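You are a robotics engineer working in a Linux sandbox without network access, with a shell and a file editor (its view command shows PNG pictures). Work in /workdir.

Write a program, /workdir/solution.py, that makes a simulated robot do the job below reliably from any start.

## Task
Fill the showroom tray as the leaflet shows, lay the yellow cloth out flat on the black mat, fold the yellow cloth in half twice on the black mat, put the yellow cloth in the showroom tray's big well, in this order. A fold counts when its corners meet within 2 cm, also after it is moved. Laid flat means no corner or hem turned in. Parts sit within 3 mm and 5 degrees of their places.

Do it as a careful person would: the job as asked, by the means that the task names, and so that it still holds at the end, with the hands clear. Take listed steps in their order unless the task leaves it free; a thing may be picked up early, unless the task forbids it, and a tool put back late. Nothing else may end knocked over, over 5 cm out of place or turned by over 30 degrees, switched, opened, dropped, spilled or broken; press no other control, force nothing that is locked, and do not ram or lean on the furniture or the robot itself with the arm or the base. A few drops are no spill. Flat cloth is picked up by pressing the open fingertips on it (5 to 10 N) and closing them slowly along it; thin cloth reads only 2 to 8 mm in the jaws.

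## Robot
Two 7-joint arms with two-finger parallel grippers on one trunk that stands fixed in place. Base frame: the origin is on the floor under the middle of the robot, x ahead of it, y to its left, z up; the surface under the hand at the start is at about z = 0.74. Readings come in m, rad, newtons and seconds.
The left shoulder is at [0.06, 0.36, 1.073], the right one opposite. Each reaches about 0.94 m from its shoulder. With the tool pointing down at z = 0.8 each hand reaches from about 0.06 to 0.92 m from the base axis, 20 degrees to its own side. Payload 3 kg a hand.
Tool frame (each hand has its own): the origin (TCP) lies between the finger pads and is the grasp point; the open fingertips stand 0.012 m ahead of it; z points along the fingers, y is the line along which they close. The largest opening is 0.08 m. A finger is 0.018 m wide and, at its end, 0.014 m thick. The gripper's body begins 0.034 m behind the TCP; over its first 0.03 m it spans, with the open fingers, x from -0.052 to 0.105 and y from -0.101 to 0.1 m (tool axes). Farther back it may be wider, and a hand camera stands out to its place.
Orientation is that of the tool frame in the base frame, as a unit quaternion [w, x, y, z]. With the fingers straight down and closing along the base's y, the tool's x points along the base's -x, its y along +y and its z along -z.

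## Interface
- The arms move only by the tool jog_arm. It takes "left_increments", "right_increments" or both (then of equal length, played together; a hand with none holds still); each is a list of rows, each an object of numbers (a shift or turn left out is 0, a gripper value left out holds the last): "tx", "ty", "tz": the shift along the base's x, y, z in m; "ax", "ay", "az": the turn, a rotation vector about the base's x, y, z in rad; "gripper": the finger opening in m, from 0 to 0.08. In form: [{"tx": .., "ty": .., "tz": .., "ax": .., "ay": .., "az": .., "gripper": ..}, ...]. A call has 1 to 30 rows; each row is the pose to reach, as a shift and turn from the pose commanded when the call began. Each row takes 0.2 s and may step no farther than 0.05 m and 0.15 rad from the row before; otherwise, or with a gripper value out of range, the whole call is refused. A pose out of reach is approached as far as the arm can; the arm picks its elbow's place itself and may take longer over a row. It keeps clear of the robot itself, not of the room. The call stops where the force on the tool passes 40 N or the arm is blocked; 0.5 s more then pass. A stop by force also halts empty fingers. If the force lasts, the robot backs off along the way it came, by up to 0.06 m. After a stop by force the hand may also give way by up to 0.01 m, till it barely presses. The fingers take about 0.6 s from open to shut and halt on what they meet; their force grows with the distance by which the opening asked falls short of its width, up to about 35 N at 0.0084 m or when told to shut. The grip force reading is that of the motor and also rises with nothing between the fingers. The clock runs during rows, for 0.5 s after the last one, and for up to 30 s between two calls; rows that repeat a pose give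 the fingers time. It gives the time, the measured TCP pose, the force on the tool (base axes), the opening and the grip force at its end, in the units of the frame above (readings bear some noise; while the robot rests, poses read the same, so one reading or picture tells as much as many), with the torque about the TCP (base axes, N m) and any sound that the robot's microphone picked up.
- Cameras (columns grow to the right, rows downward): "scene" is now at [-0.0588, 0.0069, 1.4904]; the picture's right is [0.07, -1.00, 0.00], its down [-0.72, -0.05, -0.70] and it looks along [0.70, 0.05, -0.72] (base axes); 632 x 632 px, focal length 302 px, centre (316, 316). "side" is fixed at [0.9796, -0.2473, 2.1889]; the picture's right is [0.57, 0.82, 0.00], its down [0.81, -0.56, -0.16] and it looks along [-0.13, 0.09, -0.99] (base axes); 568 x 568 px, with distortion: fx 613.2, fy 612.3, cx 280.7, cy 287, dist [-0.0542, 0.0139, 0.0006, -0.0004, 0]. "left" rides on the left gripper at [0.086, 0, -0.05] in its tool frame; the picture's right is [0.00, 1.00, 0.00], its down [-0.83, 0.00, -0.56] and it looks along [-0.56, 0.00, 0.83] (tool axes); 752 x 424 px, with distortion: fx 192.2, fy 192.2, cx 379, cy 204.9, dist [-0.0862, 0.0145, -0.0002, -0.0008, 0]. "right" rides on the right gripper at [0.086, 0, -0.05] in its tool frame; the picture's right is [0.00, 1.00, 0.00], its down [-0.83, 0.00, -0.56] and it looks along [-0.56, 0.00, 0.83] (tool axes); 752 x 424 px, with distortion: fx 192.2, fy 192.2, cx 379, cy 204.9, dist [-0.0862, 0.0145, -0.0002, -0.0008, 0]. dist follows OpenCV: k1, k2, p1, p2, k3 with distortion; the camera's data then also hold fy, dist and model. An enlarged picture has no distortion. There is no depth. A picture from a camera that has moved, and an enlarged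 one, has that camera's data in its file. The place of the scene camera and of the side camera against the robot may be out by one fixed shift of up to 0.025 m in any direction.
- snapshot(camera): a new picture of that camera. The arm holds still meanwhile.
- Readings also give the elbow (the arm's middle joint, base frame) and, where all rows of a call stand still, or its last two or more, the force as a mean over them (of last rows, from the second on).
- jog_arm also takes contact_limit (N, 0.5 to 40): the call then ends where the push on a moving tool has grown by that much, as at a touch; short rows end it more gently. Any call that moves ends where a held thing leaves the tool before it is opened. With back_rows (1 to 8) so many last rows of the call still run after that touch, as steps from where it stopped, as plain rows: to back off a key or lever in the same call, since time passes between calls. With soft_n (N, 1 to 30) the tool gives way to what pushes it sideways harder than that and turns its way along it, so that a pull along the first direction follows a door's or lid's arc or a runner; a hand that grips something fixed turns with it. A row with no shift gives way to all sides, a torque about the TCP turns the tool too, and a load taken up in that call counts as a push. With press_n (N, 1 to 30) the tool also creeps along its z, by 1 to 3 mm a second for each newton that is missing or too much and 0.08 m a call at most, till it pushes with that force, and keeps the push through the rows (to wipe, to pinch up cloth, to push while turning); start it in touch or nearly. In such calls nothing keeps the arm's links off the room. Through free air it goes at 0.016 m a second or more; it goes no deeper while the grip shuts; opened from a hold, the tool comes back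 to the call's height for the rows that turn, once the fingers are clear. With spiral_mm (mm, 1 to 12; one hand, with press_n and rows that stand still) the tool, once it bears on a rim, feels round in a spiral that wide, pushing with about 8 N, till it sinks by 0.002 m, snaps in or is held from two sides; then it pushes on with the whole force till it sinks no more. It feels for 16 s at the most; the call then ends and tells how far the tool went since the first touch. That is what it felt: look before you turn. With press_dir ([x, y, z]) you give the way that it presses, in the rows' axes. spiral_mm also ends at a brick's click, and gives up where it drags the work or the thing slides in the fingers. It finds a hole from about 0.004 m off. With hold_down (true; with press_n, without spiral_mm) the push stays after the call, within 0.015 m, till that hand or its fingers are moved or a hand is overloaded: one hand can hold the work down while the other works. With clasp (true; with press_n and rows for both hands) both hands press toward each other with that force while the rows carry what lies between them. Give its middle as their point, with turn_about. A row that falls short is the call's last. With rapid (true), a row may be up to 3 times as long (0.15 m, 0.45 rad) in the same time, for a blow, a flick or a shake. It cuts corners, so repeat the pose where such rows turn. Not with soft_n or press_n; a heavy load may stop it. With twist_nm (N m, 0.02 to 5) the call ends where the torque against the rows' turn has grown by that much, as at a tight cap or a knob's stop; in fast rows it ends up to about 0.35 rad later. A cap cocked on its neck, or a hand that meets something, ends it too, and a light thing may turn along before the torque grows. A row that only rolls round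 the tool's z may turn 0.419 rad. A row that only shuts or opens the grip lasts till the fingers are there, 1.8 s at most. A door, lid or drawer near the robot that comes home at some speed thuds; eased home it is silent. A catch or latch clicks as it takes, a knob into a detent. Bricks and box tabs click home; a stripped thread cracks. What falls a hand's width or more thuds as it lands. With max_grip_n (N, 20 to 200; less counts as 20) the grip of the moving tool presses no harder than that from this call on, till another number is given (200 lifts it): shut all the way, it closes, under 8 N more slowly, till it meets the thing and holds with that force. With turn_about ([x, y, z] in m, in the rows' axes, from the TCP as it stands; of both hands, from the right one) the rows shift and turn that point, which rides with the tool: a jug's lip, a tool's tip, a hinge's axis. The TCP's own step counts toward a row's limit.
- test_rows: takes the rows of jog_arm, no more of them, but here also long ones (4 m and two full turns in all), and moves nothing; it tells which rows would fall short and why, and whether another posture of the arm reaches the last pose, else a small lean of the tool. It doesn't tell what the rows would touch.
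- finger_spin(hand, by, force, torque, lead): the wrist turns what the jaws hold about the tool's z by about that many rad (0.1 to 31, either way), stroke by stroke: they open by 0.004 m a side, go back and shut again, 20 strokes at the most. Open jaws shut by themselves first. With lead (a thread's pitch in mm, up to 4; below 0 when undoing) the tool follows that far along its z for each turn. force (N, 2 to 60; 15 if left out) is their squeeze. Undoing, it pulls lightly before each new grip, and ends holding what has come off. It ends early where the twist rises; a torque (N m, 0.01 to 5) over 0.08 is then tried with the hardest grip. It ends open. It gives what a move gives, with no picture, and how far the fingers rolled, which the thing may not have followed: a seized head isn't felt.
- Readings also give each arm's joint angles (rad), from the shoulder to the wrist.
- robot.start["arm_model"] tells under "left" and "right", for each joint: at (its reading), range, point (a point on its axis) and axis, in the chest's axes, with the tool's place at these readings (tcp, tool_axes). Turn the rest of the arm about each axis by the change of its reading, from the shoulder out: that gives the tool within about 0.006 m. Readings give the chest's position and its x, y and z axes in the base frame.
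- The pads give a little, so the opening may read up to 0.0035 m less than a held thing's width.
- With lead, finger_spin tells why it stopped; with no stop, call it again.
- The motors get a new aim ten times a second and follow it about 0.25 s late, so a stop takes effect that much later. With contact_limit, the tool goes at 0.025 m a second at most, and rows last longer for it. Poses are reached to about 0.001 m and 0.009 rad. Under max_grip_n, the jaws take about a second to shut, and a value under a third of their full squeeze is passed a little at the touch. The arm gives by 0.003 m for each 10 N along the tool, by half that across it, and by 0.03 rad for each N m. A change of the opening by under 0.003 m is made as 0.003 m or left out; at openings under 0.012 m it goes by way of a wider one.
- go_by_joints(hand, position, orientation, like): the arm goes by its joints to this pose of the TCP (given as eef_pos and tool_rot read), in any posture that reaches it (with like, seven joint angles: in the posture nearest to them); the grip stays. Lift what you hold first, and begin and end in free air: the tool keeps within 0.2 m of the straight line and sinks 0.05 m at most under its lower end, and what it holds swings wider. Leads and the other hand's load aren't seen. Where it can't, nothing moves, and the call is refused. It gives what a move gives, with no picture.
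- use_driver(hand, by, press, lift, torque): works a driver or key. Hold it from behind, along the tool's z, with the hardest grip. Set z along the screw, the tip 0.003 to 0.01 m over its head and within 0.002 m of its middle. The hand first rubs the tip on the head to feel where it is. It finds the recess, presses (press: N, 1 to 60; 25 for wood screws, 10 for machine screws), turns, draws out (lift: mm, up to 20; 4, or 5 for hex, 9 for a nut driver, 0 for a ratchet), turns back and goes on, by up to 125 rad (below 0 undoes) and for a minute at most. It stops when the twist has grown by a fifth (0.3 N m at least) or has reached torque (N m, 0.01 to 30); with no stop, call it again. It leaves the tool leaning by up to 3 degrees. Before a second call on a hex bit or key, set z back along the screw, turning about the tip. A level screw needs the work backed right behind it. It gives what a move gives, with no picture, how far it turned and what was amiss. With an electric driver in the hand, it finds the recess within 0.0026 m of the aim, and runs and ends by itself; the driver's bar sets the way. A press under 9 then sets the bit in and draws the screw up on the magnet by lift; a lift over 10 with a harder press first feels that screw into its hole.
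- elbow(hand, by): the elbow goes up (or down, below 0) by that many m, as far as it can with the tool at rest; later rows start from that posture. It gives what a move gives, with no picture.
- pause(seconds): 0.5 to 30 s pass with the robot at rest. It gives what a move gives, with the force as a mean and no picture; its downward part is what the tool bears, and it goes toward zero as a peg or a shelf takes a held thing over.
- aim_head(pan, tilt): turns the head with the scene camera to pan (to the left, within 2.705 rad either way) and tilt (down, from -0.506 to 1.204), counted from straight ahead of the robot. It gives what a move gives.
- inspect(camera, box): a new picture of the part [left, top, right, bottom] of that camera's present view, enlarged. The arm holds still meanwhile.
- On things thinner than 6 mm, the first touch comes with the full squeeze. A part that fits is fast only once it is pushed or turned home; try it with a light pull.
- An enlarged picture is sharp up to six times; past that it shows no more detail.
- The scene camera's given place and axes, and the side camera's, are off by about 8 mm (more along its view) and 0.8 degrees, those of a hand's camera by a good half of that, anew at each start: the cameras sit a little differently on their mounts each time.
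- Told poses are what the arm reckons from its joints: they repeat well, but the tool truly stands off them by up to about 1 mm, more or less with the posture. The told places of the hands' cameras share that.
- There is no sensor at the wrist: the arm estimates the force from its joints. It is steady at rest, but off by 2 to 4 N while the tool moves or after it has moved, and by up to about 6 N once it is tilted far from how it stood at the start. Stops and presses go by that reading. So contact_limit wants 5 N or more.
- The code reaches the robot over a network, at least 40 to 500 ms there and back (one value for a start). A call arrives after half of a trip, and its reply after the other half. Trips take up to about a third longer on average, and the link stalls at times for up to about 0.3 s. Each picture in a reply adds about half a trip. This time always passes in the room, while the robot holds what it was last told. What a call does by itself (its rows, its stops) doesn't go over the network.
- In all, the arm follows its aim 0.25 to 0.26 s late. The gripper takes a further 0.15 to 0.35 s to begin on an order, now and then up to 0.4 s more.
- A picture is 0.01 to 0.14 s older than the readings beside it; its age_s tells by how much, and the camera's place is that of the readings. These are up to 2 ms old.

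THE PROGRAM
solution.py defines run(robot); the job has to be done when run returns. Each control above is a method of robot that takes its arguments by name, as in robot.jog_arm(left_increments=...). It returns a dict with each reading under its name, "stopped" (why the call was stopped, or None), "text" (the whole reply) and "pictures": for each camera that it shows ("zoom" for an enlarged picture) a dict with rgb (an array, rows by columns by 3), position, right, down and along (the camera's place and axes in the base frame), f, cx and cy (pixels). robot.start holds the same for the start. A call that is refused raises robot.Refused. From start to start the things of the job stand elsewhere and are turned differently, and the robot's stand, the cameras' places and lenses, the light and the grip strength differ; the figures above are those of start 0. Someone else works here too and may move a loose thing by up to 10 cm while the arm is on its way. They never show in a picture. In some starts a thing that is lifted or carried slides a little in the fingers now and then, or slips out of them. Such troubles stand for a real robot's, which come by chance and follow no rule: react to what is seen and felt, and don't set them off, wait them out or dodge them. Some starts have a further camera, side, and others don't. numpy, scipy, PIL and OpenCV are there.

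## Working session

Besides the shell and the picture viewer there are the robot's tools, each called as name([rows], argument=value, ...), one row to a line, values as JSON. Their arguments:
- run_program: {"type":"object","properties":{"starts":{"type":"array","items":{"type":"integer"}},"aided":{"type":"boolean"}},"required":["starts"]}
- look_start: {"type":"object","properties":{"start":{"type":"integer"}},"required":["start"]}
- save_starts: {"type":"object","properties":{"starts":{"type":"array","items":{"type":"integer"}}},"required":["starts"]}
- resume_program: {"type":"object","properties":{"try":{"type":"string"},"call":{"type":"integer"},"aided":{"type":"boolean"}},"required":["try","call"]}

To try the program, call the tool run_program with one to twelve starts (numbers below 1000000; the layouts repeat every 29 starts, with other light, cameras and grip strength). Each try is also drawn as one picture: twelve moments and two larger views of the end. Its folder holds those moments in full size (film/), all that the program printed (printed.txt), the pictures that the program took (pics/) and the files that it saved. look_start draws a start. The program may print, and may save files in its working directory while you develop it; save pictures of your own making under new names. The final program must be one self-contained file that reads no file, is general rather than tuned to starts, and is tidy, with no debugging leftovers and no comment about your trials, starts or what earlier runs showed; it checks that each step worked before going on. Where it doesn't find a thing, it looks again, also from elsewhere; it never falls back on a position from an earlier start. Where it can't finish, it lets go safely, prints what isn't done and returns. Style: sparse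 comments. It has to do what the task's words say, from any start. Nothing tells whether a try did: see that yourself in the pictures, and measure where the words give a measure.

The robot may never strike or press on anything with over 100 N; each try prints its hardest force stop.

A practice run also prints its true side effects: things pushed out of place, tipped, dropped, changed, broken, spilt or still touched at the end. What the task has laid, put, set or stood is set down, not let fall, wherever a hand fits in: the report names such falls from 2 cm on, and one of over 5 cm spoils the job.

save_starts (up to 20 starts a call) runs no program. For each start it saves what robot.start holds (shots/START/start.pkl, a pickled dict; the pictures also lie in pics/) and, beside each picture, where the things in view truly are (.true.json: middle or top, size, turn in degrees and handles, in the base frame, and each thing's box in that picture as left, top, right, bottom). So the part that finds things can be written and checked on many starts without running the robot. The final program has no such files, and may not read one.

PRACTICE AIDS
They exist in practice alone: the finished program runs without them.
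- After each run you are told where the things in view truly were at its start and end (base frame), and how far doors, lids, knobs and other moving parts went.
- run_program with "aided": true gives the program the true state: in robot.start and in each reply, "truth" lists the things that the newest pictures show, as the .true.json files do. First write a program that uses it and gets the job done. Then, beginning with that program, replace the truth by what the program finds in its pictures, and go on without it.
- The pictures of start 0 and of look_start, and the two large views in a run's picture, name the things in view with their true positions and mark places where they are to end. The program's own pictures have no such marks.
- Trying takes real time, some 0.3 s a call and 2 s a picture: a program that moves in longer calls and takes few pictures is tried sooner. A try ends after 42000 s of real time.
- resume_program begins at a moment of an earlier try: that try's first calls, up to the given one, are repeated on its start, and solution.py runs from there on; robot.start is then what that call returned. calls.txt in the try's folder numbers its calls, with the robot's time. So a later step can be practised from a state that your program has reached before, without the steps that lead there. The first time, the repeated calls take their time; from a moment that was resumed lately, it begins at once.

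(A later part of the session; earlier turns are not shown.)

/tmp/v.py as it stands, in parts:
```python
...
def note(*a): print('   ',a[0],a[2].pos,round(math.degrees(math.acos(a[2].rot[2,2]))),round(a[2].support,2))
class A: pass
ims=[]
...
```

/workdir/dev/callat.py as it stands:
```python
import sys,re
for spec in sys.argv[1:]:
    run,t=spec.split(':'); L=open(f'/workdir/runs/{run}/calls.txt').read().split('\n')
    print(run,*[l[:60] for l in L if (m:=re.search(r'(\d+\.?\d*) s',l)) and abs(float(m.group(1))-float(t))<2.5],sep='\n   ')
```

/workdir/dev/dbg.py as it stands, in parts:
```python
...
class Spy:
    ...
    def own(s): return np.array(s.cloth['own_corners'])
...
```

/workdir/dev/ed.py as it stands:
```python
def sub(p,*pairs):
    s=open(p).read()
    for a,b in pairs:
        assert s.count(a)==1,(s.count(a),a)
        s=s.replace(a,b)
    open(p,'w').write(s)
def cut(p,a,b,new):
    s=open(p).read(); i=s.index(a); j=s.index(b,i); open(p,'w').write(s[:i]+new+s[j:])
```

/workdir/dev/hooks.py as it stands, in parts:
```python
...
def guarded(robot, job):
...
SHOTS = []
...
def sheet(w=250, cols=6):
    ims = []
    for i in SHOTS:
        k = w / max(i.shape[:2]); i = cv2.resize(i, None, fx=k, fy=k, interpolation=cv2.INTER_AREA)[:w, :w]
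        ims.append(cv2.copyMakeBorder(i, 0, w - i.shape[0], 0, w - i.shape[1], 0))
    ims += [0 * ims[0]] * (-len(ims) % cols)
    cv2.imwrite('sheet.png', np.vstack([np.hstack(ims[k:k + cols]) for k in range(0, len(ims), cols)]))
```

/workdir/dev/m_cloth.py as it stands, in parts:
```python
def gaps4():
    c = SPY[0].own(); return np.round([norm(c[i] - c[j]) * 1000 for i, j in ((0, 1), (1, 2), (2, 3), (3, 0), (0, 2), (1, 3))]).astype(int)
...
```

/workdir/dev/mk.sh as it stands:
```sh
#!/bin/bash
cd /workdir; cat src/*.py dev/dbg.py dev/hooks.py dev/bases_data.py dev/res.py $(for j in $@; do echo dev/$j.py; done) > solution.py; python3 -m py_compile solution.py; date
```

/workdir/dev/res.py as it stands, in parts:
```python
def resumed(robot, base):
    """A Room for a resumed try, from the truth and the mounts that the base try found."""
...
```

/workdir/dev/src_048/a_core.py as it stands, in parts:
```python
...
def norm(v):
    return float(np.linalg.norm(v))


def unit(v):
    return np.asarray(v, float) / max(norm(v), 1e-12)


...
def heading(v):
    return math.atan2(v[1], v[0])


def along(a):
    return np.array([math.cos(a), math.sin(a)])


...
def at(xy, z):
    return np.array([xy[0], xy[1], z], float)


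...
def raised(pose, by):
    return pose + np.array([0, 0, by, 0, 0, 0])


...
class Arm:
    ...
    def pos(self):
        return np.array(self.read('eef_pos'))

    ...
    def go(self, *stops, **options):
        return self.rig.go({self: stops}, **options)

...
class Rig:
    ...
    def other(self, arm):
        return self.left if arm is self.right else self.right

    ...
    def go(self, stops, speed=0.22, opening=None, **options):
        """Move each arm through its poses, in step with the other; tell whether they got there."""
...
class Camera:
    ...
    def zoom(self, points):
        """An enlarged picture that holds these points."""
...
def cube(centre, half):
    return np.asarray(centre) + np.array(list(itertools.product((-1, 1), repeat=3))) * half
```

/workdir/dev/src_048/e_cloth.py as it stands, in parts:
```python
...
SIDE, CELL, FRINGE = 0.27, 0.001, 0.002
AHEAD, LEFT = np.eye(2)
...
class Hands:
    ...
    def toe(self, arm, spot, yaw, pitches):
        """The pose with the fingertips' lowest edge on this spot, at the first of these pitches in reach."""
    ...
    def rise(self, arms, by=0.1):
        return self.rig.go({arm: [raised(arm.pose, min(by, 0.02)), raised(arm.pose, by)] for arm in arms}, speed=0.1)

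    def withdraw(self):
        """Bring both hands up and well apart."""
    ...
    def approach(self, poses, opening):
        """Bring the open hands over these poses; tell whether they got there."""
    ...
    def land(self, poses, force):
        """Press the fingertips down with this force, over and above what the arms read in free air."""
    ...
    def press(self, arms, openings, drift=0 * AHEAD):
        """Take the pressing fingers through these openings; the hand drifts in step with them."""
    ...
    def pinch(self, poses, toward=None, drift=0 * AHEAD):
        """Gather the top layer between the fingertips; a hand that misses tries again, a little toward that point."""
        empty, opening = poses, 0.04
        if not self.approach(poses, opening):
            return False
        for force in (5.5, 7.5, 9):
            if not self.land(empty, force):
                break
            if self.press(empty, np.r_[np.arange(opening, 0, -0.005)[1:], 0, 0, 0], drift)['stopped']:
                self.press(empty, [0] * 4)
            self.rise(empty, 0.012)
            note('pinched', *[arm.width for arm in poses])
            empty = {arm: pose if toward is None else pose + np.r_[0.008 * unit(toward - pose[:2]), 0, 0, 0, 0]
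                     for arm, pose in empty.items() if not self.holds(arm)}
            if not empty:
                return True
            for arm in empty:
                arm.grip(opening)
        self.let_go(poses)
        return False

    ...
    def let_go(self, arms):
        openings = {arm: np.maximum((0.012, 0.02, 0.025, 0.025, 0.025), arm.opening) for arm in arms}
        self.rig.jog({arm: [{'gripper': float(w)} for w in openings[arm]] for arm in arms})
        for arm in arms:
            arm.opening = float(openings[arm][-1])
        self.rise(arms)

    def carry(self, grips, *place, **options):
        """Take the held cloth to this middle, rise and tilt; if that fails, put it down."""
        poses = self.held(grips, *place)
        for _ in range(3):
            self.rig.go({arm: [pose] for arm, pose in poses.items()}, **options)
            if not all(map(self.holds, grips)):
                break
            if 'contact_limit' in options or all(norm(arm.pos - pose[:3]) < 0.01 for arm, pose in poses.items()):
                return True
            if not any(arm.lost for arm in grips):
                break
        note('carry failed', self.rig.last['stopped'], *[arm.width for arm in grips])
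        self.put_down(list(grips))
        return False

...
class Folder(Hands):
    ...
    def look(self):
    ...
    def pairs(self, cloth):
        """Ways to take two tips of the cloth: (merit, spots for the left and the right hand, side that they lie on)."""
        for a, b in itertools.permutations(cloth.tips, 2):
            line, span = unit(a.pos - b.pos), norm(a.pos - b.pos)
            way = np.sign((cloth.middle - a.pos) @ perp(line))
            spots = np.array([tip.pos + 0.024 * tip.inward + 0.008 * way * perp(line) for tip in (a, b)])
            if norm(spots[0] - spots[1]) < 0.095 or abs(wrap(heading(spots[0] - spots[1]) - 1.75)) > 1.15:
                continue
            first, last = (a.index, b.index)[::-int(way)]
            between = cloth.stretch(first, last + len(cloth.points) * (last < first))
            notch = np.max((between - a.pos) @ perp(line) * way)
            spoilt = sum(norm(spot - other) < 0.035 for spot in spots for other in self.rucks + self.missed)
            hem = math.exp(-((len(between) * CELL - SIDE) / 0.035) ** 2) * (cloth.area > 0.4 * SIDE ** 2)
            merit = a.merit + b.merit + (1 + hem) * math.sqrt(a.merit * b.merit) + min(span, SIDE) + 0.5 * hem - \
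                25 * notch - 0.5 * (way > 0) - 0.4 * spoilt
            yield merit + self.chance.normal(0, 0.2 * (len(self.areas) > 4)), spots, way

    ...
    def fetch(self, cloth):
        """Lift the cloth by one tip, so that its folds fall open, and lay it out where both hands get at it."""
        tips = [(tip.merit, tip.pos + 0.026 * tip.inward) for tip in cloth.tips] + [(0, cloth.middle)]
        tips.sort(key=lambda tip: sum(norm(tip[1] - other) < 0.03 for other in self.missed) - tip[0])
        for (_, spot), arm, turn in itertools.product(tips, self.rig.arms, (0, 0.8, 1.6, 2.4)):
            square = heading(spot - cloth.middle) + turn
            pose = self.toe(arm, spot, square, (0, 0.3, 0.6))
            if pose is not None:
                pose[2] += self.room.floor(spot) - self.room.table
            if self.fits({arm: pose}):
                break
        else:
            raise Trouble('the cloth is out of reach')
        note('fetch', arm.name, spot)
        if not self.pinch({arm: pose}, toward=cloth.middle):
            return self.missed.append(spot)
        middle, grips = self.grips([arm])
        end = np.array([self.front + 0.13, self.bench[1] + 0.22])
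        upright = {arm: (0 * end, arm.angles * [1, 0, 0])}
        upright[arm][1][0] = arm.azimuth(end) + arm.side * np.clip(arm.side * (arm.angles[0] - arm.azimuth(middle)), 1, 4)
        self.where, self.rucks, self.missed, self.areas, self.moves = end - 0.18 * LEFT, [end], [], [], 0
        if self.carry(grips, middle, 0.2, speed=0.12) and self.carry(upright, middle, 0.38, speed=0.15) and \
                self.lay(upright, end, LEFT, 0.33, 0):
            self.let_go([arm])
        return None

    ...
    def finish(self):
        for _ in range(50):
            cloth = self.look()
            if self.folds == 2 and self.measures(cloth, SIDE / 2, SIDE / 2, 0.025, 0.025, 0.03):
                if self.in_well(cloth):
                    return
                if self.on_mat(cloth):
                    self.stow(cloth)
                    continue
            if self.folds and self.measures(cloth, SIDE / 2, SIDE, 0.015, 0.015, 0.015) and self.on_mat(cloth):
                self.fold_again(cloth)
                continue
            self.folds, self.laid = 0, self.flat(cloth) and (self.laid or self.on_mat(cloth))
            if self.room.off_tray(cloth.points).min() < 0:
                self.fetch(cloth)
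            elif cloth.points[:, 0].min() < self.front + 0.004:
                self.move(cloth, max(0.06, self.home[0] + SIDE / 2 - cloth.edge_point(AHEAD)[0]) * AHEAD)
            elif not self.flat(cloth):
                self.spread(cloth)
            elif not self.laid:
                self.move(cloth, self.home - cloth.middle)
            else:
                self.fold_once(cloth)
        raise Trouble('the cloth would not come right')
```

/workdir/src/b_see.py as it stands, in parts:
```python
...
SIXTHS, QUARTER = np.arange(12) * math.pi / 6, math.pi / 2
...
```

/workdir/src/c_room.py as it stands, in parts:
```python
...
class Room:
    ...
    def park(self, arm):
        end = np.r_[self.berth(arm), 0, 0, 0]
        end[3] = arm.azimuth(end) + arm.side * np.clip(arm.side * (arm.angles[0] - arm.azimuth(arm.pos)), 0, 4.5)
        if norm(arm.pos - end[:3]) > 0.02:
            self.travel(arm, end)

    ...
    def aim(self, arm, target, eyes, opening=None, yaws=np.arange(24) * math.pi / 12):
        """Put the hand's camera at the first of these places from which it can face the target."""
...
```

View /workdir/tmp/m1.png

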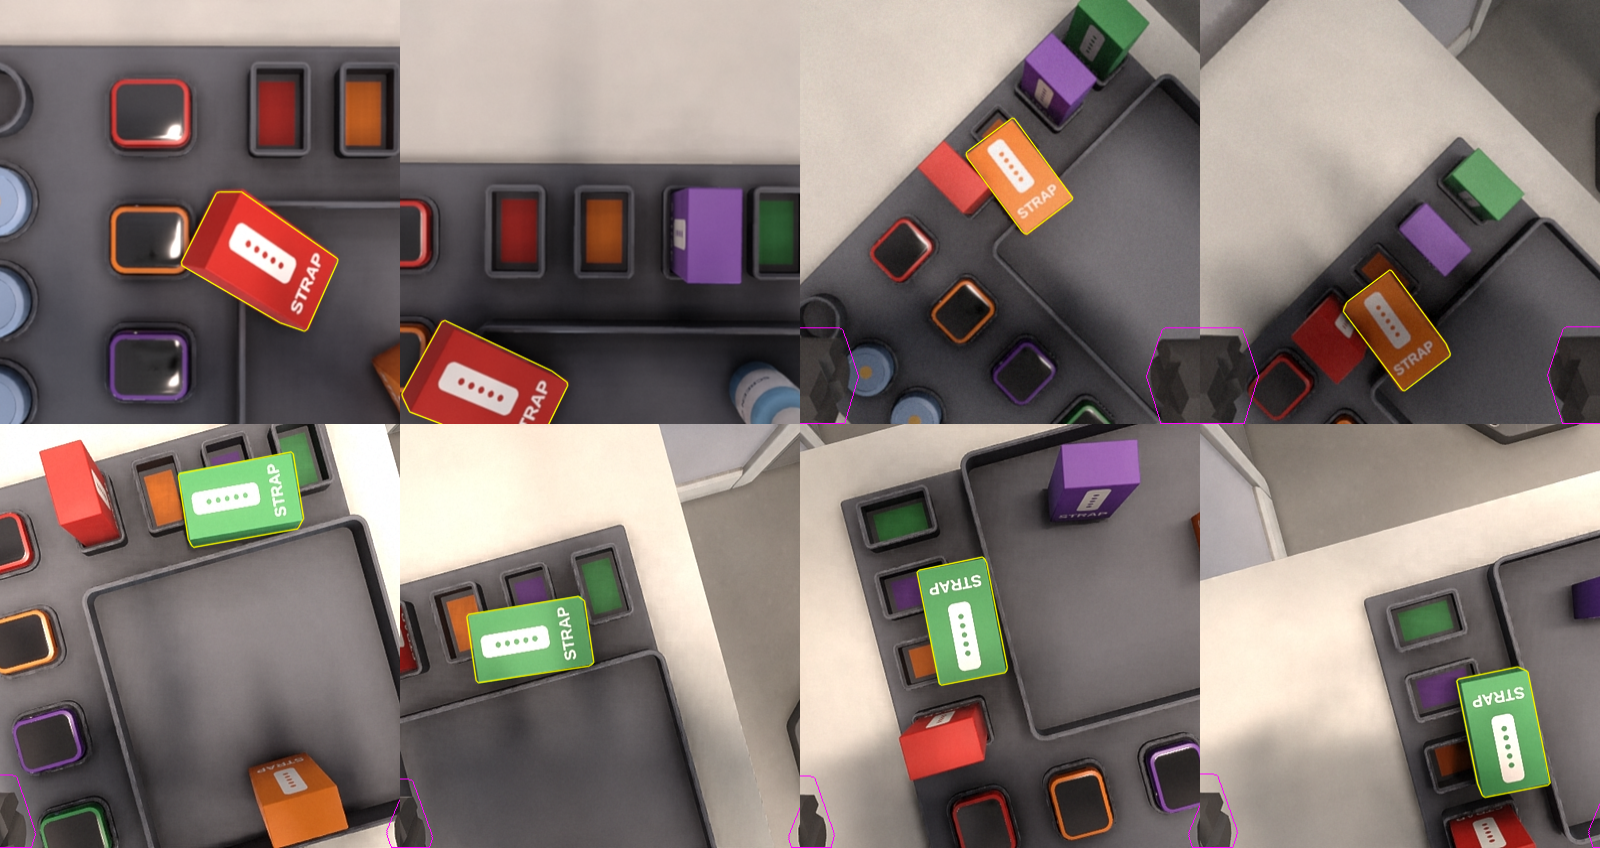

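```bash
cd /workdir && sed -i 's/^class A: pass/import off; off.note=note\nclass A: pass/' /tmp/v.py && python3 /tmp/v.py
```

```text
[127  81  94 107  73  37  23  21  11   8   3   3  12]
close_view/lower@133 [0.584, -0.18, 0.809] 1
    in hand [ 0.5836 -0.1789  0.8088] 0 0.83
close_view/lower@204 [0.639, -0.233, 0.809] 1
    in hand [ 0.6386 -0.2336  0.8104] 0 0.79
close_view/lower@257 [0.639, -0.234, 0.78] 0
    in hand [ 0.6005 -0.2945  0.9607] 0 0.0
close_view/lower@402 [0.638, -0.18, 0.809] 1
    in hand [ 0.6389 -0.1786  0.8095] 0 0.77
close_view/lower@487 [0.618, -0.368, 0.872] 0
    in hand [ 0.6186 -0.3686  0.8721] 0 0.73
close_view/lower@510 [0.706, -0.366, 0.797] 16
    in hand [ 0.7064 -0.3666  0.7976] 16 0.77
close_view/lower@536 [0.639, -0.179, 0.799] 11
    in hand [ 0.6392 -0.1786  0.7987] 12 0.69
close_view/lower@560 [0.704, -0.34, 0.8] 60
    in hand [ 0.7067 -0.3411  0.7979] 57 0.73
close_view/lower@136 [0.688, -0.435, 0.81] 0
    in hand [ 0.6889 -0.4352  0.8109] 0 0.76
close_view/lower@190 [0.634, -0.492, 0.872] 0
    in hand [ 0.6352 -0.4919  0.8722] 0 0.81
close_view/lower@240 [0.633, -0.436, 0.808] 1
    in hand [ 0.6339 -0.4366  0.8079] 0 0.69
close_view/lower@394 [0.687, -0.38, 0.809] 0
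    in hand [ 0.6876 -0.381   0.809 ] 0 0.81
close_view/lower@444 [0.756, -0.572, 0.809] 1
    in hand [ 0.7564 -0.5704  0.8097] 0 0.74
close_view/lower@476 [0.67, -0.572, 0.81] 0
    in hand [ 0.6698 -0.5722  0.8095] 0 0.83
close_view/lower@513 [0.625, -0.572, 0.809] 1
    in hand [ 0.6247 -0.5721  0.8087] 0 0.83
close_view/lower@545 [0.714, -0.571, 0.809] 1
    in hand [ 0.7163 -0.5715  0.8077] 0 0.79
```

```bash
cd /workdir && sed -n 126,140p runs/048_start141/log.txt | cut -c1-250; for s in 118 119 125; do echo == $s;  sed -n '/TRAY FILLED/,$p' runs/048_start$s/log.txt | grep -v 'as much as was asked\|^  File\|^    [a-z~^]*[.(~]\|Traceback\| > spread' | cut -c1-190 | head -75; done
```

```text
698 LOOK f0 51% at [767  34] sides [221 280  14 264] diag [269 287] dent 2 bulge 33 | open 0.46 gaps [ 21 208 192 247 223 232] top 0.773
698  > spread
698   pair 1.48 [0.6603 0.0277] [ 0.8003 -0.0879] -1.0 [-0.  0.]
    pinched 0.0 0.0024 | 6:7.2/-0.1,1.3/-0.6 6:6.7/-0.1,7.0/-2.2
    pinched 0.0019 0.0024 | 8:8.3/-0.9
   [733.6] stopped in row 4 (right hand): the force on the tool changed by as much as was asked; the commanded pose now lies on the row's line, as far along as the tool got
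734   taut 0.17 0.232 0.48
763 LOOK f0 46% at [ 744 -243] sides [171 248 101 222] diag [287 249] dent 36 bulge 23 | open 0.43 gaps [112 255 189 132 196 240] top 0.793
763  > fetch
763   fetch right [ 0.8321 -0.3026]
    pinched 0.0019 | 6:5.8/-1.7
806 LOOK f0 42% at [611  90] sides [104 264  71 314] diag [330 269] dent 37 bulge 81 | open 0.4 gaps [125 209 143 183 324  73] top 0.77
806  > spread
806   pair 2.66 [0.5483 0.0544] [0.6693 0.0219] -1.0 [ 0. -0.]
    pinched 0.0019 0.0024 | 7:6.6/0.4,3.2/0.2 7:7.5/0.4,6.0/-0.0
== 118
708 TRAY FILLED
716 LOOK f0 33% at [776 233] sides [201  95 168 124] diag [254 164] dent 20 bulge 29 | open 0.28 gaps [ 92 126 154  99 214  87] top 0.806
716   pair 2.08 [0.7422 0.2781] [0.7584 0.1358] -1.0 [-0.0093 -0.0694]
716  > move [-0.009 -0.069]
746 LOOK f0 33% at [762 184] sides [ 78 274  28 253] diag [245 289] dent 14 bulge 67 | open 0.3 gaps [ 96 168 134 167 261 108] top 0.798
746   pair 2.44 [0.7073 0.2144] [0.7535 0.077 ] -1.0 [-0. -0.]
    pinched 0.0017 0.002 | 5:4.6/1.1 6:6.2/0.4,5.9/0.8
778   taut 0.134 0.216 0.49
798 LOOK f0 54% at [755  39] sides [208 178 236 140] diag [253 290] dent 3 bulge 33 | open 0.5 gaps [156 107 185 204 239 206] top 0.772
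798   pair 2.1 [0.6458 0.097 ] [ 0.6819 -0.0075] -1.0 [ 0. -0.]
    pinched 0.0023 0.002 | 6:6.2/0.4,3.5/-0.9
825   taut 0.092 0.236 0.48
850 LOOK f0 59% at [717  -3] sides [245 150 244 178] diag [328 256] dent 21 bulge 32 | open 0.56 gaps [168 151 177 220 314 148] top 0.771
850   pair 2.31 [0.6293 0.0565] [ 0.6186 -0.0943] -1.0 [0. 0.]
    pinched 0.002 0.0017 | 6:4.7/-0.9,6.3/-1.6
877   taut 0.196 0.236 0.83
898 LOOK f0 86% at [747  33] sides [225 273 236 268] diag [349 362] dent 5 bulge 4 | open 0.81 gaps [270 191 248 203 327 324] top 0.763
898   pair 4.23 [0.6532 0.151 ] [ 0.6622 -0.0825] -1.0 [ 0. -0.]
    pinched 0.0023 0.0023 | 6:7.4/0.4,6.8/-1.8
924   taut 0.24 0.244 0.88
944 LOOK f0 80% at [661 205] sides [209 270 206 266] diag [336 342] dent 2 bulge 6 | open 0.77 gaps [266 222 268 217 348 343] top 0.748
944  > move [0.116 0.   ]
958 LOOK f0 103% at [745 202] sides [272 268 270 264] diag [376 383] dent 1 bulge 7 | open 0.97 gaps [263 271 268 270 381 377] top 0.749
958  > fold_once
    pinched 0.0017 0.0017 | 5:4.2/0.6 6:5.7/0.7,5.7/0.0
994 LOOK f1 54% at [677 204] sides [138 279 135 272] diag [307 308] dent 6 bulge 9 | open 0.51 gaps [274   5 270   6 276 268] top 0.751
994  > fold_again
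1012 LOOK f1 53% at [676 205] sides [137 276 136 272] diag [307 305] dent 5 bulge 7 | open 0.51 gaps [274   5 265   9 274 265] top 0.752
    pinched 0.0017 0.0017 | 6:6.5/1.0 6:5.8/0.9,6.9/0.3
    under 0.91 [264  21 225  20 244 245]
1043 LOOK f1 49% at [674 206] sides [127 263 130 250] diag [288 285] dent 8 bulge 16 | open 0.47 gaps [265  17 237  15 251 251] top 0.765
1043   pair 3.89 [0.6255 0.3119] [0.6322 0.0966] -1.0 [ 0. -0.]
    pinched 0.0017 0.0023 | 6:6.7/1.0,5.9/0.7
1073   taut 0.243 0.16 0.58
1096 LOOK f0 65% at [792  33] sides [164 281 168 271] diag [319 325] dent 2 bulge 8 | open 0.6 gaps [273  68 271  63 284 275] top 0.757
1096   pair 3.91 [0.7349 0.1525] [ 0.738  -0.0845] -1.0 [-0. -0.]
    pinched 0.002 0.002 | 6:6.3/0.7,6.1/-1.7
1119   taut 0.234 0.236 0.87
1140 LOOK f0 80% at [661 205] sides [208 273 207 267] diag [338 343] dent 1 bulge 6 | open 0.77 gaps [266 222 271 214 347 345] top 0.748
1140  > move [0.114 0.   ]
1155 LOOK f0 104% at [744 206] sides [274 273 269 267] diag [380 386] dent 1 bulge 6 | open 0.98 gaps [268 272 270 270 384 380] top 0.748
1155  > fold_once
    pinched 0.0023 0.0023 | 5:5.2/0.5 6:5.2/0.5,7.8/0.2
1195 LOOK f1 54% at [676 205] sides [137 281 133 275] diag [308 310] dent 2 bulge 9 | open 0.51 gaps [274   5 271   4 275 270] top 0.749
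1195  > fold_again
1212 LOOK f1 53% at [675 205] sides [138 276 136 274] diag [308 307] dent 3 bulge 6 | open 0.51 gaps [274   5 266   7 273 267] top 0.753
   [1226.8] stopped in row 7 (left hand): the held thing left the tool; the commanded pose is now the measured one
    pinched 0.002 0.0017 | 6:6.0/1.2 6:5.2/0.6,6.1/0.3
    under 0.00 [232   7 216  10 226 222]
1249 LOOK f2 28% at [675 198] sides [128 140 135 137] diag [185 197] dent 2 bulge 13 | open 0.26 gaps [13 15 21  4 24 11] top 0.767
1249   pair 2.34 [0.6274 0.249 ] [0.6412 0.1478] -1.0 [ 0. -0.]
    pinched 0.0046 0.0023 | 6:6.5/1.0,7.2/1.7
1277   taut 0.084 0.132 0.25
1299 LOOK f0 31% at [788   9] sides [140 156 109 144] diag [208 179] dent 13 bulge 44 | open 0.29 gaps [ 92  55 134  19 144  86] top 0.77
1299   pair 2.54 [0.7719 0.0763] [ 0.7337 -0.0379] -1.0 [-0.  0.]
    pinched 0.0017 0.0017 | 6:6.0/0.7,2.5/-0.9 6:5.9/0.7,5.7/-1.0
1328   taut 0.311 0.156 0.44
1346 LOOK f0 50% at [822  59] sides [ 23 360  31 359] diag [366 355] dent 2 bulge 145 | open 0.48 gaps [229 232 215 219 360  24] top 0.761
1346  > fetch
1346   fetch right [ 0.8743 -0.0961]
    pinched 0.0076 | 6:6.1/-1.9
   [1375.5] right hand out of reach, approached as far as the arm can: row 2 (row 2: the arm is stretched; short by 0.005 m and 0.0 rad)
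1376   carry failed None 0.0079
1400 LOOK f0 24% at [696   0] sides [ 80 206  55 157] diag [194 189] dent 23 bulge 55 | open 0.24 gaps [142  50  69  98 153  47] top 0.793
1400   pair 2.07 [0.6531 0.0733] [ 0.7238 -0.074 ] 1.0 [0. 0.]
    pinched 0.0026 0.0017 | 6:5.8/0.6,4.3/-1.5
1422   taut 0.174 0.092 0.2
1444 LOOK f0 25% at [842   7] sides [ 74 245  19 284] diag [287 247] dent 0 bulge 29 | open 0.24 gaps [210  43 106 144 249  67] top 0.782
1444   pair 0.38 [0.8735 0.1295] [ 0.8036 -0.1062] -1.0 [-0.0691  0.0113]
1444  > move [-0.069  0.011]
1458 LOOK f0 27% at [791  21] sides [ 19 291  58 254] diag [287 260] dent 3 bulge 45 | open 0.27 gaps [217  36 116 146 251  82] top 0.779
1458   pair 1.39 [0.7594 0.0237] [ 0.7484 -0.0973] -1.0 [-0.  0.]
    pinched 0.0017 0.002 | 6:6.0/2.1 6:5.8/-0.5,6.8/-1.7
1483   taut 0.199 0.228 0.62
1502 LOOK f0 75% at [765  62] sides [186 275 219 223] diag [272 358] dent 37 bulge 49 | open 0.71 gaps [191 217 213 216 358 217] top 0.765
== 119
598 TRAY FILLED
605 LOOK f0 28% at [727 123] sides [ 45 205  73 244] diag [207 254] dent 4 bulge 53 | open 0.25 gaps [ 89 130 169  79 219  67] top 0.799
605   pair 2.6 [0.7108 0.1654] [0.7141 0.0229] -1.0 [ 0. -0.]
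    pinched 0.0016 0.002 | 8:6.7/1.3,6.0/-0.3
635   taut 0.17 0.224 0.5
659 LOOK f0 61% at [783  35] sides [224 230 210 149] diag [233 329] dent 2 bulge 24 | open 0.55 gaps [165 163 225 170 302 193] top 0.773
659   pair 1.2 [0.6794 0.1202] [0.6904 0.0245] -1.0 [ 0. -0.]
    pinched 0.002 0.002 | 7:5.2/0.3,6.0/-0.2
683   taut 0.073 0.244 0.51
707 LOOK f0 50% at [725  11] sides [256 127 241 132] diag [305 253] dent 38 bulge 44 | open 0.48 gaps [134 150 125 215 284 107] top 0.797
707   pair 3.24 [0.6346 0.059 ] [ 0.6772 -0.0712] -1.0 [0. 0.]
    pinched 0.0023 0.002 | 7:8.2/-0.1,2.4/0.3 7:8.2/-0.1,7.2/-2.1
742   taut 0.227 0.176 0.41
769 LOOK f0 51% at [809  23] sides [ 40 259 233 265] diag [288 268] dent 11 bulge 27 | open 0.45 gaps [210  86 235 199 145 237] top 0.782
769   pair 1.07 [0.7015 0.0526] [ 0.7942 -0.0482] -1.0 [-0.  0.]
    pinched 0.002 0.002 | 8:7.6/0.2,3.6/-0.1 8:8.9/0.1,9.1/-0.4
807   taut 0.316 0.12 0.36
828 LOOK f0 48% at [827  72] sides [ 30 336  49 325] diag [335 330] dent 5 bulge 122 | open 0.44 gaps [216 187 170 189 322  43] top 0.772
828   pair 1.46 [0.8673 0.2196] [0.7474 0.0407] -1.0 [-0.0617 -0.0787]
828  > move [-0.062 -0.079]
847 LOOK f0 65% at [784  26] sides [234 295  85 269] diag [279 349] dent 9 bulge 31 | open 0.61 gaps [248 221 201 140 326 130] top 0.768
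847   pair 2.82 [0.7813 0.1808] [ 0.6839 -0.0316] -1.0 [-0. -0.]
    pinched 0.0023 0.002 | 4:4.7/0.1 7:3.1/0.3,3.0/0.4 7:6.5/0.0,5.8/0.3
883   taut 0.239 0.208 0.76
906 LOOK f0 70% at [645 102] sides [194 265 165 266] diag [320 320] dent 0 bulge 7 | open 0.67 gaps [257 214 265 184 320 332] top 0.755
906  > move [0.146 0.   ]
925 LOOK f0 103% at [747 104] sides [274 266 261 265] diag [371 383] dent 3 bulge 11 | open 0.95 gaps [261 272 268 261 383 368] top 0.753
925   pair 3.79 [0.6294 0.2154] [ 0.64  -0.016] -1.0 [ 0. -0.]
    pinched 0.002 0.002 | 4:3.5/-0.0 6:7.5/0.3,4.8/0.0
950   taut 0.239 0.236 0.84
975 LOOK f0 93% at [758  26] sides [244 273 245 271] diag [368 364] dent 4 bulge 10 | open 0.87 gaps [265 218 271 215 352 337] top 0.753
975   pair 3.45 [0.6614 0.14  ] [ 0.6676 -0.0977] -1.0 [0. 0.]
    pinched 0.002 0.002 | 9:10.4/0.4,3.2/-0.9 9:10.2/0.4,8.6/-2.0
1001   taut 0.238 0.232 0.84
1023 LOOK f0 81% at [661 110] sides [203 277 209 270] diag [346 339] dent 2 bulge 7 | open 0.76 gaps [271 217 266 222 352 342] top 0.751
1023  > move [0.117 0.   ]
1041 LOOK f0 105% at [744 109] sides [267 278 276 268] diag [390 380] dent 0 bulge 6 | open 0.97 gaps [270 270 265 274 388 376] top 0.751
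1041  > fold_once
    pinched 0.002 0.002 | 4:4.6/0.1 8:6.9/0.1,5.5/0.4 8:9.7/0.1,7.4/0.3
1085 LOOK f1 55% at [678 110] sides [136 281 141 273] diag [314 305] dent 4 bulge 7 | open 0.51 gaps [271   8 274   9 279 266] top 0.751
1085  > fold_again
1104 LOOK f1 54% at [677 109] sides [138 278 141 270] diag [308 306] dent 5 bulge 6 | open 0.5 gaps [265  11 274   7 276 263] top 0.757
    pinched 0.0023 0.0016 | 6:6.2/0.8 8:6.6/0.1,4.3/0.2 8:7.4/0.1,6.8/0.1
    under 0.00 [206  15 223   9 221 208]
1161 LOOK f2 28% at [681 196] sides [128 135 135 141] diag [185 195] dent 1 bulge 10 | open 0.26 gaps [20 13  6 22 19 17] top 0.763
1161  > stow
    pinched 0.0031 | 7:2.6/-1.4 7:6.9/-3.2
1222 LOOK f2 24% at [ 686 -430] sides [127 146 113 111] diag [168 181] dent 13 bulge 23 | open 0.24 gaps [44 52 15 19 17 62] top 0.788
1222  > fetch
1222   fetch right [ 0.7191 -0.3711]
    pinched 0.0062 | 8:2.2/-1.2 8:9.2/-1.4
   [1262.4] right hand out of reach, approached as far as the arm can: row 3 (row 3: the arm is stretched; short by 0.013 m and 0.017 rad)
1262   carry failed None 0.0031
1290 LOOK f0 24% at [705  10] sides [129 136 119  91] diag [161 172] dent 4 bulge 34 | open 0.22 gaps [164  11 144  29 167 143] top 0.786
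1290   pair 2.47 [0.7349 0.0696] [ 0.6577 -0.0206] -1.0 [0. 0.]
    pinched 0.0062 0.002 | 9:8.3/0.2,7.7/0.6
1350 LOOK f0 21% at [668 -38] sides [ 97 145  91 138] diag [190 147] dent 8 bulge 23 | open 0.22 gaps [127  76 111  50 150  77] top 0.809
1350   pair 1.26 [0.7116 0.0208] [ 0.6147 -0.0835] 1.0 [0. 0.]
    pinched 0.0031 0.0023 | 7:6.3/0.6,6.4/2.6
1380   taut 0.205 0.068 0.15
1412 LOOK f0 26% at [847  35] sides [113 239  22 224] diag [224 249] dent 5 bulge 32 | open 0.22 gaps [201  33 157  54 207 148] top 0.779
1412  > fetch
1412   fetch left [ 0.7989 -0.0225]
    pinched 0.0023 | 6:5.4/0.6
1450 LOOK f0 35% at [697 142] sides [111 249  87 244] diag [254 277] dent 14 bulge 15 | open 0.32 gaps [230  28 203  25 227 206] top 0.779
1450   pair 1.5 [0.7491 0.237 ] [0.6633 0.0454] -1.0 [ 0. -0.]
    pinched 0.002 0.0031 | 8:7.2/0.9,5.5/0.9
1474   taut 0.225 0.164 0.3
1498 LOOK f0 39% at [816  48] sides [ 84 198 184 249] diag [267 235] dent 22 bulge 26 | open 0.36 gaps [199 130 219  56 201 184] top 0.778
1498   pair 0.57 [0.8432 0.1369] [ 0.8266 -0.0604] 1.0 [-0.0399 -0.0031]
1498  > move [-0.04  -0.003]
1526 LOOK f0 42% at [788  45] sides [263  83 196 189] diag [250 263] dent 19 bulge 29 | open 0.39 gaps [197 138 233  58 228 169] top 0.776
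1526   pair -0.47 [0.8055 0.1326] [ 0.8485 -0.0804] 1.0 [-0.04    0.0016]
1526  > move [-0.04   0.002]
1553 LOOK f0 44% at [755  46] sides [268  90 201 192] diag [271 262] dent 18 bulge 26 | open 0.41 gaps [205 138 239  49 253 170] top 0.773
== 125
528 TRAY FILLED
536 LOOK f0 31% at [720 224] sides [ 51 259  10 255] diag [255 260] dent 2 bulge 58 | open 0.28 gaps [ 92 143 170 102 234  59] top 0.803
536   pair 2.44 [0.7196 0.3387] [0.7349 0.1239] -1.0 [-0. -0.]
    pinched 0.002 0.0022 | 6:7.2/-0.1,5.7/0.9
569   taut 0.283 0.156 0.48
590 LOOK f0 66% at [760  53] sides [283 106 259 248] diag [370 248] dent 8 bulge 31 | open 0.62 gaps [257 253 228 171 373 110] top 0.764
590   pair 3.4 [0.8051 0.204 ] [0.6523 0.0421] -1.0 [-0. -0.]
    pinched 0.002 0.0005 | 7:7.3/0.6,5.0/0.5
    pinched 0.002 0.0 | 9:9.0/0.3
    pinched 0.002 0.0 | 10:8.7/0.4
651 LOOK f0 61% at [766  53] sides [220 360  80 199] diag [269 330] dent 12 bulge 32 | open 0.59 gaps [266 224 227 171 375 111] top 0.762
651   pair 2.3 [0.6727 0.034 ] [ 0.8061 -0.1043] -1.0 [-0.  0.]
    pinched 0.0 0.002 | 6:6.5/-0.2,2.0/-0.4 6:6.3/-0.2,5.9/-1.2
    pinched 0.0 0.002 | 8:9.0/-0.6
    pinched 0.0 0.002 | 9:8.7/-0.5
712 LOOK f0 64% at [747  41] sides [232 277 118 255] diag [252 364] dent 9 bulge 19 | open 0.61 gaps [258 226 222 157 367 122] top 0.761
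712   pair 4.09 [0.7409 0.1912] [ 0.6551 -0.0109] -1.0 [-0. -0.]
    pinched 0.002 0.002 | 8:8.6/0.0,2.4/-1.2 8:6.3/0.0,7.7/-1.5
736   taut 0.236 0.236 0.82
758 LOOK f0 79% at [610 202] sides [209 264 205 266] diag [328 345] dent 0 bulge 6 | open 0.75 gaps [267 218 266 212 349 336] top 0.75
758  > move [0.122 0.   ]
774 LOOK f0 102% at [699 202] sides [274 264 264 270] diag [372 386] dent 1 bulge 7 | open 0.96 gaps [268 275 265 263 387 371] top 0.75
774   pair 4.35 [0.5919 0.3255] [0.5872 0.0878] -1.0 [ 0. -0.]
    pinched 0.002 0.002 | 4:6.5/0.0 8:7.4/0.1,6.0/0.3
798   taut 0.239 0.24 0.85
820 LOOK f0 92% at [699  28] sides [246 276 242 269] diag [371 360] dent 6 bulge 7 | open 0.88 gaps [270 220 270 218 356 339] top 0.752
820   pair 4.1 [0.6045 0.1403] [ 0.6034 -0.0934] -1.0 [0. 0.]
    pinched 0.002 0.002 | 7:9.2/0.0,2.0/-0.9 7:7.3/0.0,6.2/-1.3
844   taut 0.234 0.236 0.86
864 LOOK f0 80% at [609 210] sides [208 275 205 267] diag [344 337] dent 1 bulge 6 | open 0.76 gaps [274 221 266 216 352 342] top 0.748
864  > move [0.122 0.   ]
882 LOOK f0 104% at [699 209] sides [274 272 272 268] diag [386 381] dent 0 bulge 5 | open 0.98 gaps [271 274 268 272 386 381] top 0.748
882  > fold_once
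    pinched 0.0022 0.002 | 5:5.8/0.1 7:8.5/0.3,5.2/0.6
926 LOOK f1 54% at [629 208] sides [135 280 136 273] diag [308 308] dent 3 bulge 9 | open 0.51 gaps [274   4 275   3 278 271] top 0.751
926  > fold_again
944 LOOK f1 53% at [628 208] sides [136 275 138 271] diag [304 307] dent 4 bulge 6 | open 0.51 gaps [266   8 275   1 274 267] top 0.756
   [962.4] stopped in row 7 (left hand): the held thing left the tool; the commanded pose is now the measured one
    pinched 0.0025 0.0018 | 6:7.5/0.2 7:7.5/0.1,5.2/0.4
    under 0.00 [220   6 229   5 226 223]
993 LOOK f2 27% at [630 197] sides [122 137 138 140] diag [183 197] dent 0 bulge 10 | open 0.26 gaps [22 21  5  5  2 24] top 0.767
993  > stow
    pinched 0.003 | 8:2.9/-0.7 8:8.3/-2.9
1034 LOOK f2 22% at [ 631 -336] sides [131 136 117 108] diag [167 180] dent 12 bulge 9 | open 0.21 gaps [32 19 12 12 20 28] top 0.793
1034  > fetch
1034   fetch right [ 0.6699 -0.2893]
    pinched 0.002 | 7:3.9/-0.1 7:6.5/-0.6
1082 LOOK f0 44% at [651 126] sides [156 223  92 233] diag [275 239] dent 10 bulge 37 | open 0.42 gaps [191  97 201  82 235 194] top 0.782
1082   pair 2.93 [0.6044 0.1781] [0.6224 0.015 ] -1.0 [ 0. -0.]
    pinched 0.0025 0.0022 | 8:9.4/0.5,2.7/-0.9 8:7.5/0.5,8.0/-1.8
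1114   taut 0.155 0.136 0.37
1151 LOOK f0 41% at [771  70] sides [ 80 269 126 225] diag [244 284] dent 14 bulge 30 | open 0.37 gaps [223  80 195 114 284 159] top 0.773
1151   pair 2.39 [0.7102 0.1603] [ 0.8185 -0.0557] -1.0 [-0. -0.]
    pinched 0.002 0.0035 | 7:7.9/-0.2,2.3/-1.3 7:7.3/-0.3,8.2/-1.6
1184   taut 0.266 0.068 0.21
1205 LOOK f0 41% at [779  40] sides [ 61 328  23 304] diag [307 329] dent 3 bulge 102 | open 0.39 gaps [245 117 245 156 328 132] top 0.772
1205  > fetch
1205   fetch right [ 0.8063 -0.106 ]
    pinched 0.0037 | 8:2.3/-1.2 8:8.0/-1.8
1252 LOOK f0 39% at [636 145] sides [ 29 294  71 261] diag [285 276] dent 9 bulge 80 | open 0.37 gaps [187 109 219  89 295 118] top 0.778
1252   pair 0.9 [0.634 0.264] [0.6136 0.0176] -1.0 [ 0. -0.]
   [1269.5] stopped in row 4 (left hand): the held thing left the tool; the commanded pose is now the measured one
    pinched 0.001 0.0022 | 10:9.6/2.0,7.8/-1.5 10:10.7/1.9,12.2/-1.6
1285   taut 0.35 0.164 0.5
1305 LOOK f0 59% at [757  68] sides [245 378  35 244] diag [272 370] dent 1 bulge 26 | open 0.55 gaps [252 187 252 250 379  69] top 0.76
1305   pair 1.27 [0.6631 0.0624] [ 0.8132 -0.1034] -1.0 [-0.  0.]
    pinched 0.0022 0.0027 | 7:8.5/-0.0,1.6/-1.1 7:7.8/-0.0,6.5/-1.5
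1336   taut 0.226 0.22 0.74
1358 LOOK f0 76% at [603 231] sides [197 259 196 262] diag [343 308] dent 0 bulge 11 | open 0.73 gaps [223 247 219 248 360 301] top 0.753
1358  > move [0.132 0.   ]
1374 LOOK f0 101% at [701 230] sides [261 256 267 265] diag [390 351] dent 3 bulge 12 | open 0.95 gaps [260 249 263 255 387 338] top 0.753
1374   pair 2.42 [0.8037 0.3636] [0.5837 0.1022] 1.0 [-0. -0.]
    pinched 0.002 0.0025 | 5:5.6/-0.1 8:8.0/0.0,3.6/0.6 8:7.5/0.0,7.4/0.5
1406   taut 0.352 0.156 0.46
1425 LOOK f0 52% at [760  77] sides [  8 387  65 349] diag [388 349] dent 4 bulge 150 | open 0.5 gaps [269 263 256 249 395  26] top 0.756
```

```bash
cd /workdir && python3 - <<'EOF'
import sys; sys.path.insert(0,'dev')
from ed import *
p='src/e_cloth.py'
sub(p,
("np.r_[0.008 * unit(toward - pose[:2])","np.r_[0.012 * unit(toward - pose[:2])"),
('''            arm.opening = float(openings[arm][-1])
        self.rise(arms)
''','''            arm.opening = float(openings[arm][-1])
        self.rise(arms, 0.05)
        self.rig.go({arm: [raised(arm.pose, 0.05)] for arm in arms}, speed=0.05, opening=0.08)
'''),
("25 * notch - 0.5 * (way > 0) - 0.4 * spoilt","25 * notch - 0.5 * (way > 0) - 0.4 * spoilt - 3 * (span > 0.3 and cloth.area > 0.7 * SIDE ** 2)"),
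("        for (_, spot), arm, turn in itertools.product(tips, self.rig.arms, (0, 0.8, 1.6, 2.4)):","        arms = self.rig.arms[::1 if cloth.middle[1] > self.bench[1] - 0.08 else -1]\n        for (_, spot), arm, turn in itertools.product(tips, arms, (0, 0.8, 1.6, 2.4)):"),
("self.bench[1] + 0.22])","self.bench[1] + 0.185 + 0.035 * arm.side])"),
("self.carry(upright, middle, 0.38, speed=0.15)","self.carry(grips, end - 0.37 * LEFT, 0.38, speed=0.15)"),
("norm(arm.pos - pose[:3]) < 0.01 for","norm(arm.pos - pose[:3]) < 0.015 for"),
("for _ in range(50):","for _ in range(100):"))
EOF
python3 dev/callat.py 048_start141:1417
cat > dev/z.py <<'EOF'

def peek(tag, F, arm, spot, yaw, half=0.04):
    room = F.room; t = at(spot, F.surface); F.withdraw(); room.park(F.rig.other(arm))
    room.aim(arm, t, [t + at(0.1 * along(yaw), 0.15), t + [0, 0, 0.17]], 0.08)
    v = arm.camera.zoom(cube(t, [half, half, 0.005])); im = v.rgb[..., ::-1].copy(); h, w = im.shape[:2]; im = im[:, (w - h) // 2:(w + h) // 2].copy()
    cv2.putText(im, '%s %.0f' % (tag, SPY[0].t), (5, 30), 0, 1.0, (0, 0, 255), 2); SHOTS.append(im); sheet(375, 4)
    print('%.0f' % SPY[0].t, tag, np.round(SPY[0].own() * 1000).astype(int).tolist(), gaps4(), SPY[0].cloth['top_z'])
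def iron(F, arm, start, way, force=7, sweep=0.066):
    pose = min((F.toe(arm, start, heading(way) + s * QUARTER, (0,)) for s in (1, -1)), key=lambda p: 9 if p is None else abs(p[3] - arm.angles[0]))
    assert F.approach({arm: pose}, 0.012) and F.land({arm: pose}, force)
    F.press([arm], np.r_[np.linspace(0.012, 0.012 + sweep, 12)[1:], 0.012 + sweep, 0.012 + sweep], way / 2); F.rise([arm])
def job(robot):
    room = resumed(robot, 141); F = Folder(room); F.where = F.home; F.fronts = [room.mat.pos[0] - 0.22]
    cloth = F.look(); R = room.rig.right
    c = cloth.corners; tip = c[1] + c[3] - c[2]; way = unit(tip - c[2])
    for yaw in (heading(way), heading(way) + 1.5, heading(way) + 3): peek('before', F, R, tip - 0.03 * way, yaw)
    for force in (6, 10):
        iron(F, R, tip - 0.075 * way, way, force); peek('ironed', F, R, tip - 0.03 * way, heading(way) + 3)
    F.look(); sheet(375, 4)
def run(robot): guarded(robot, job)
EOF
dev/mk.sh m_cloth z
```

```text
048_start141
   689 1414.8 s jog_arm
   690 1417.1 s jog_arm
   691 1417.4 s inspect
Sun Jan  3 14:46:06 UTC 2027
```

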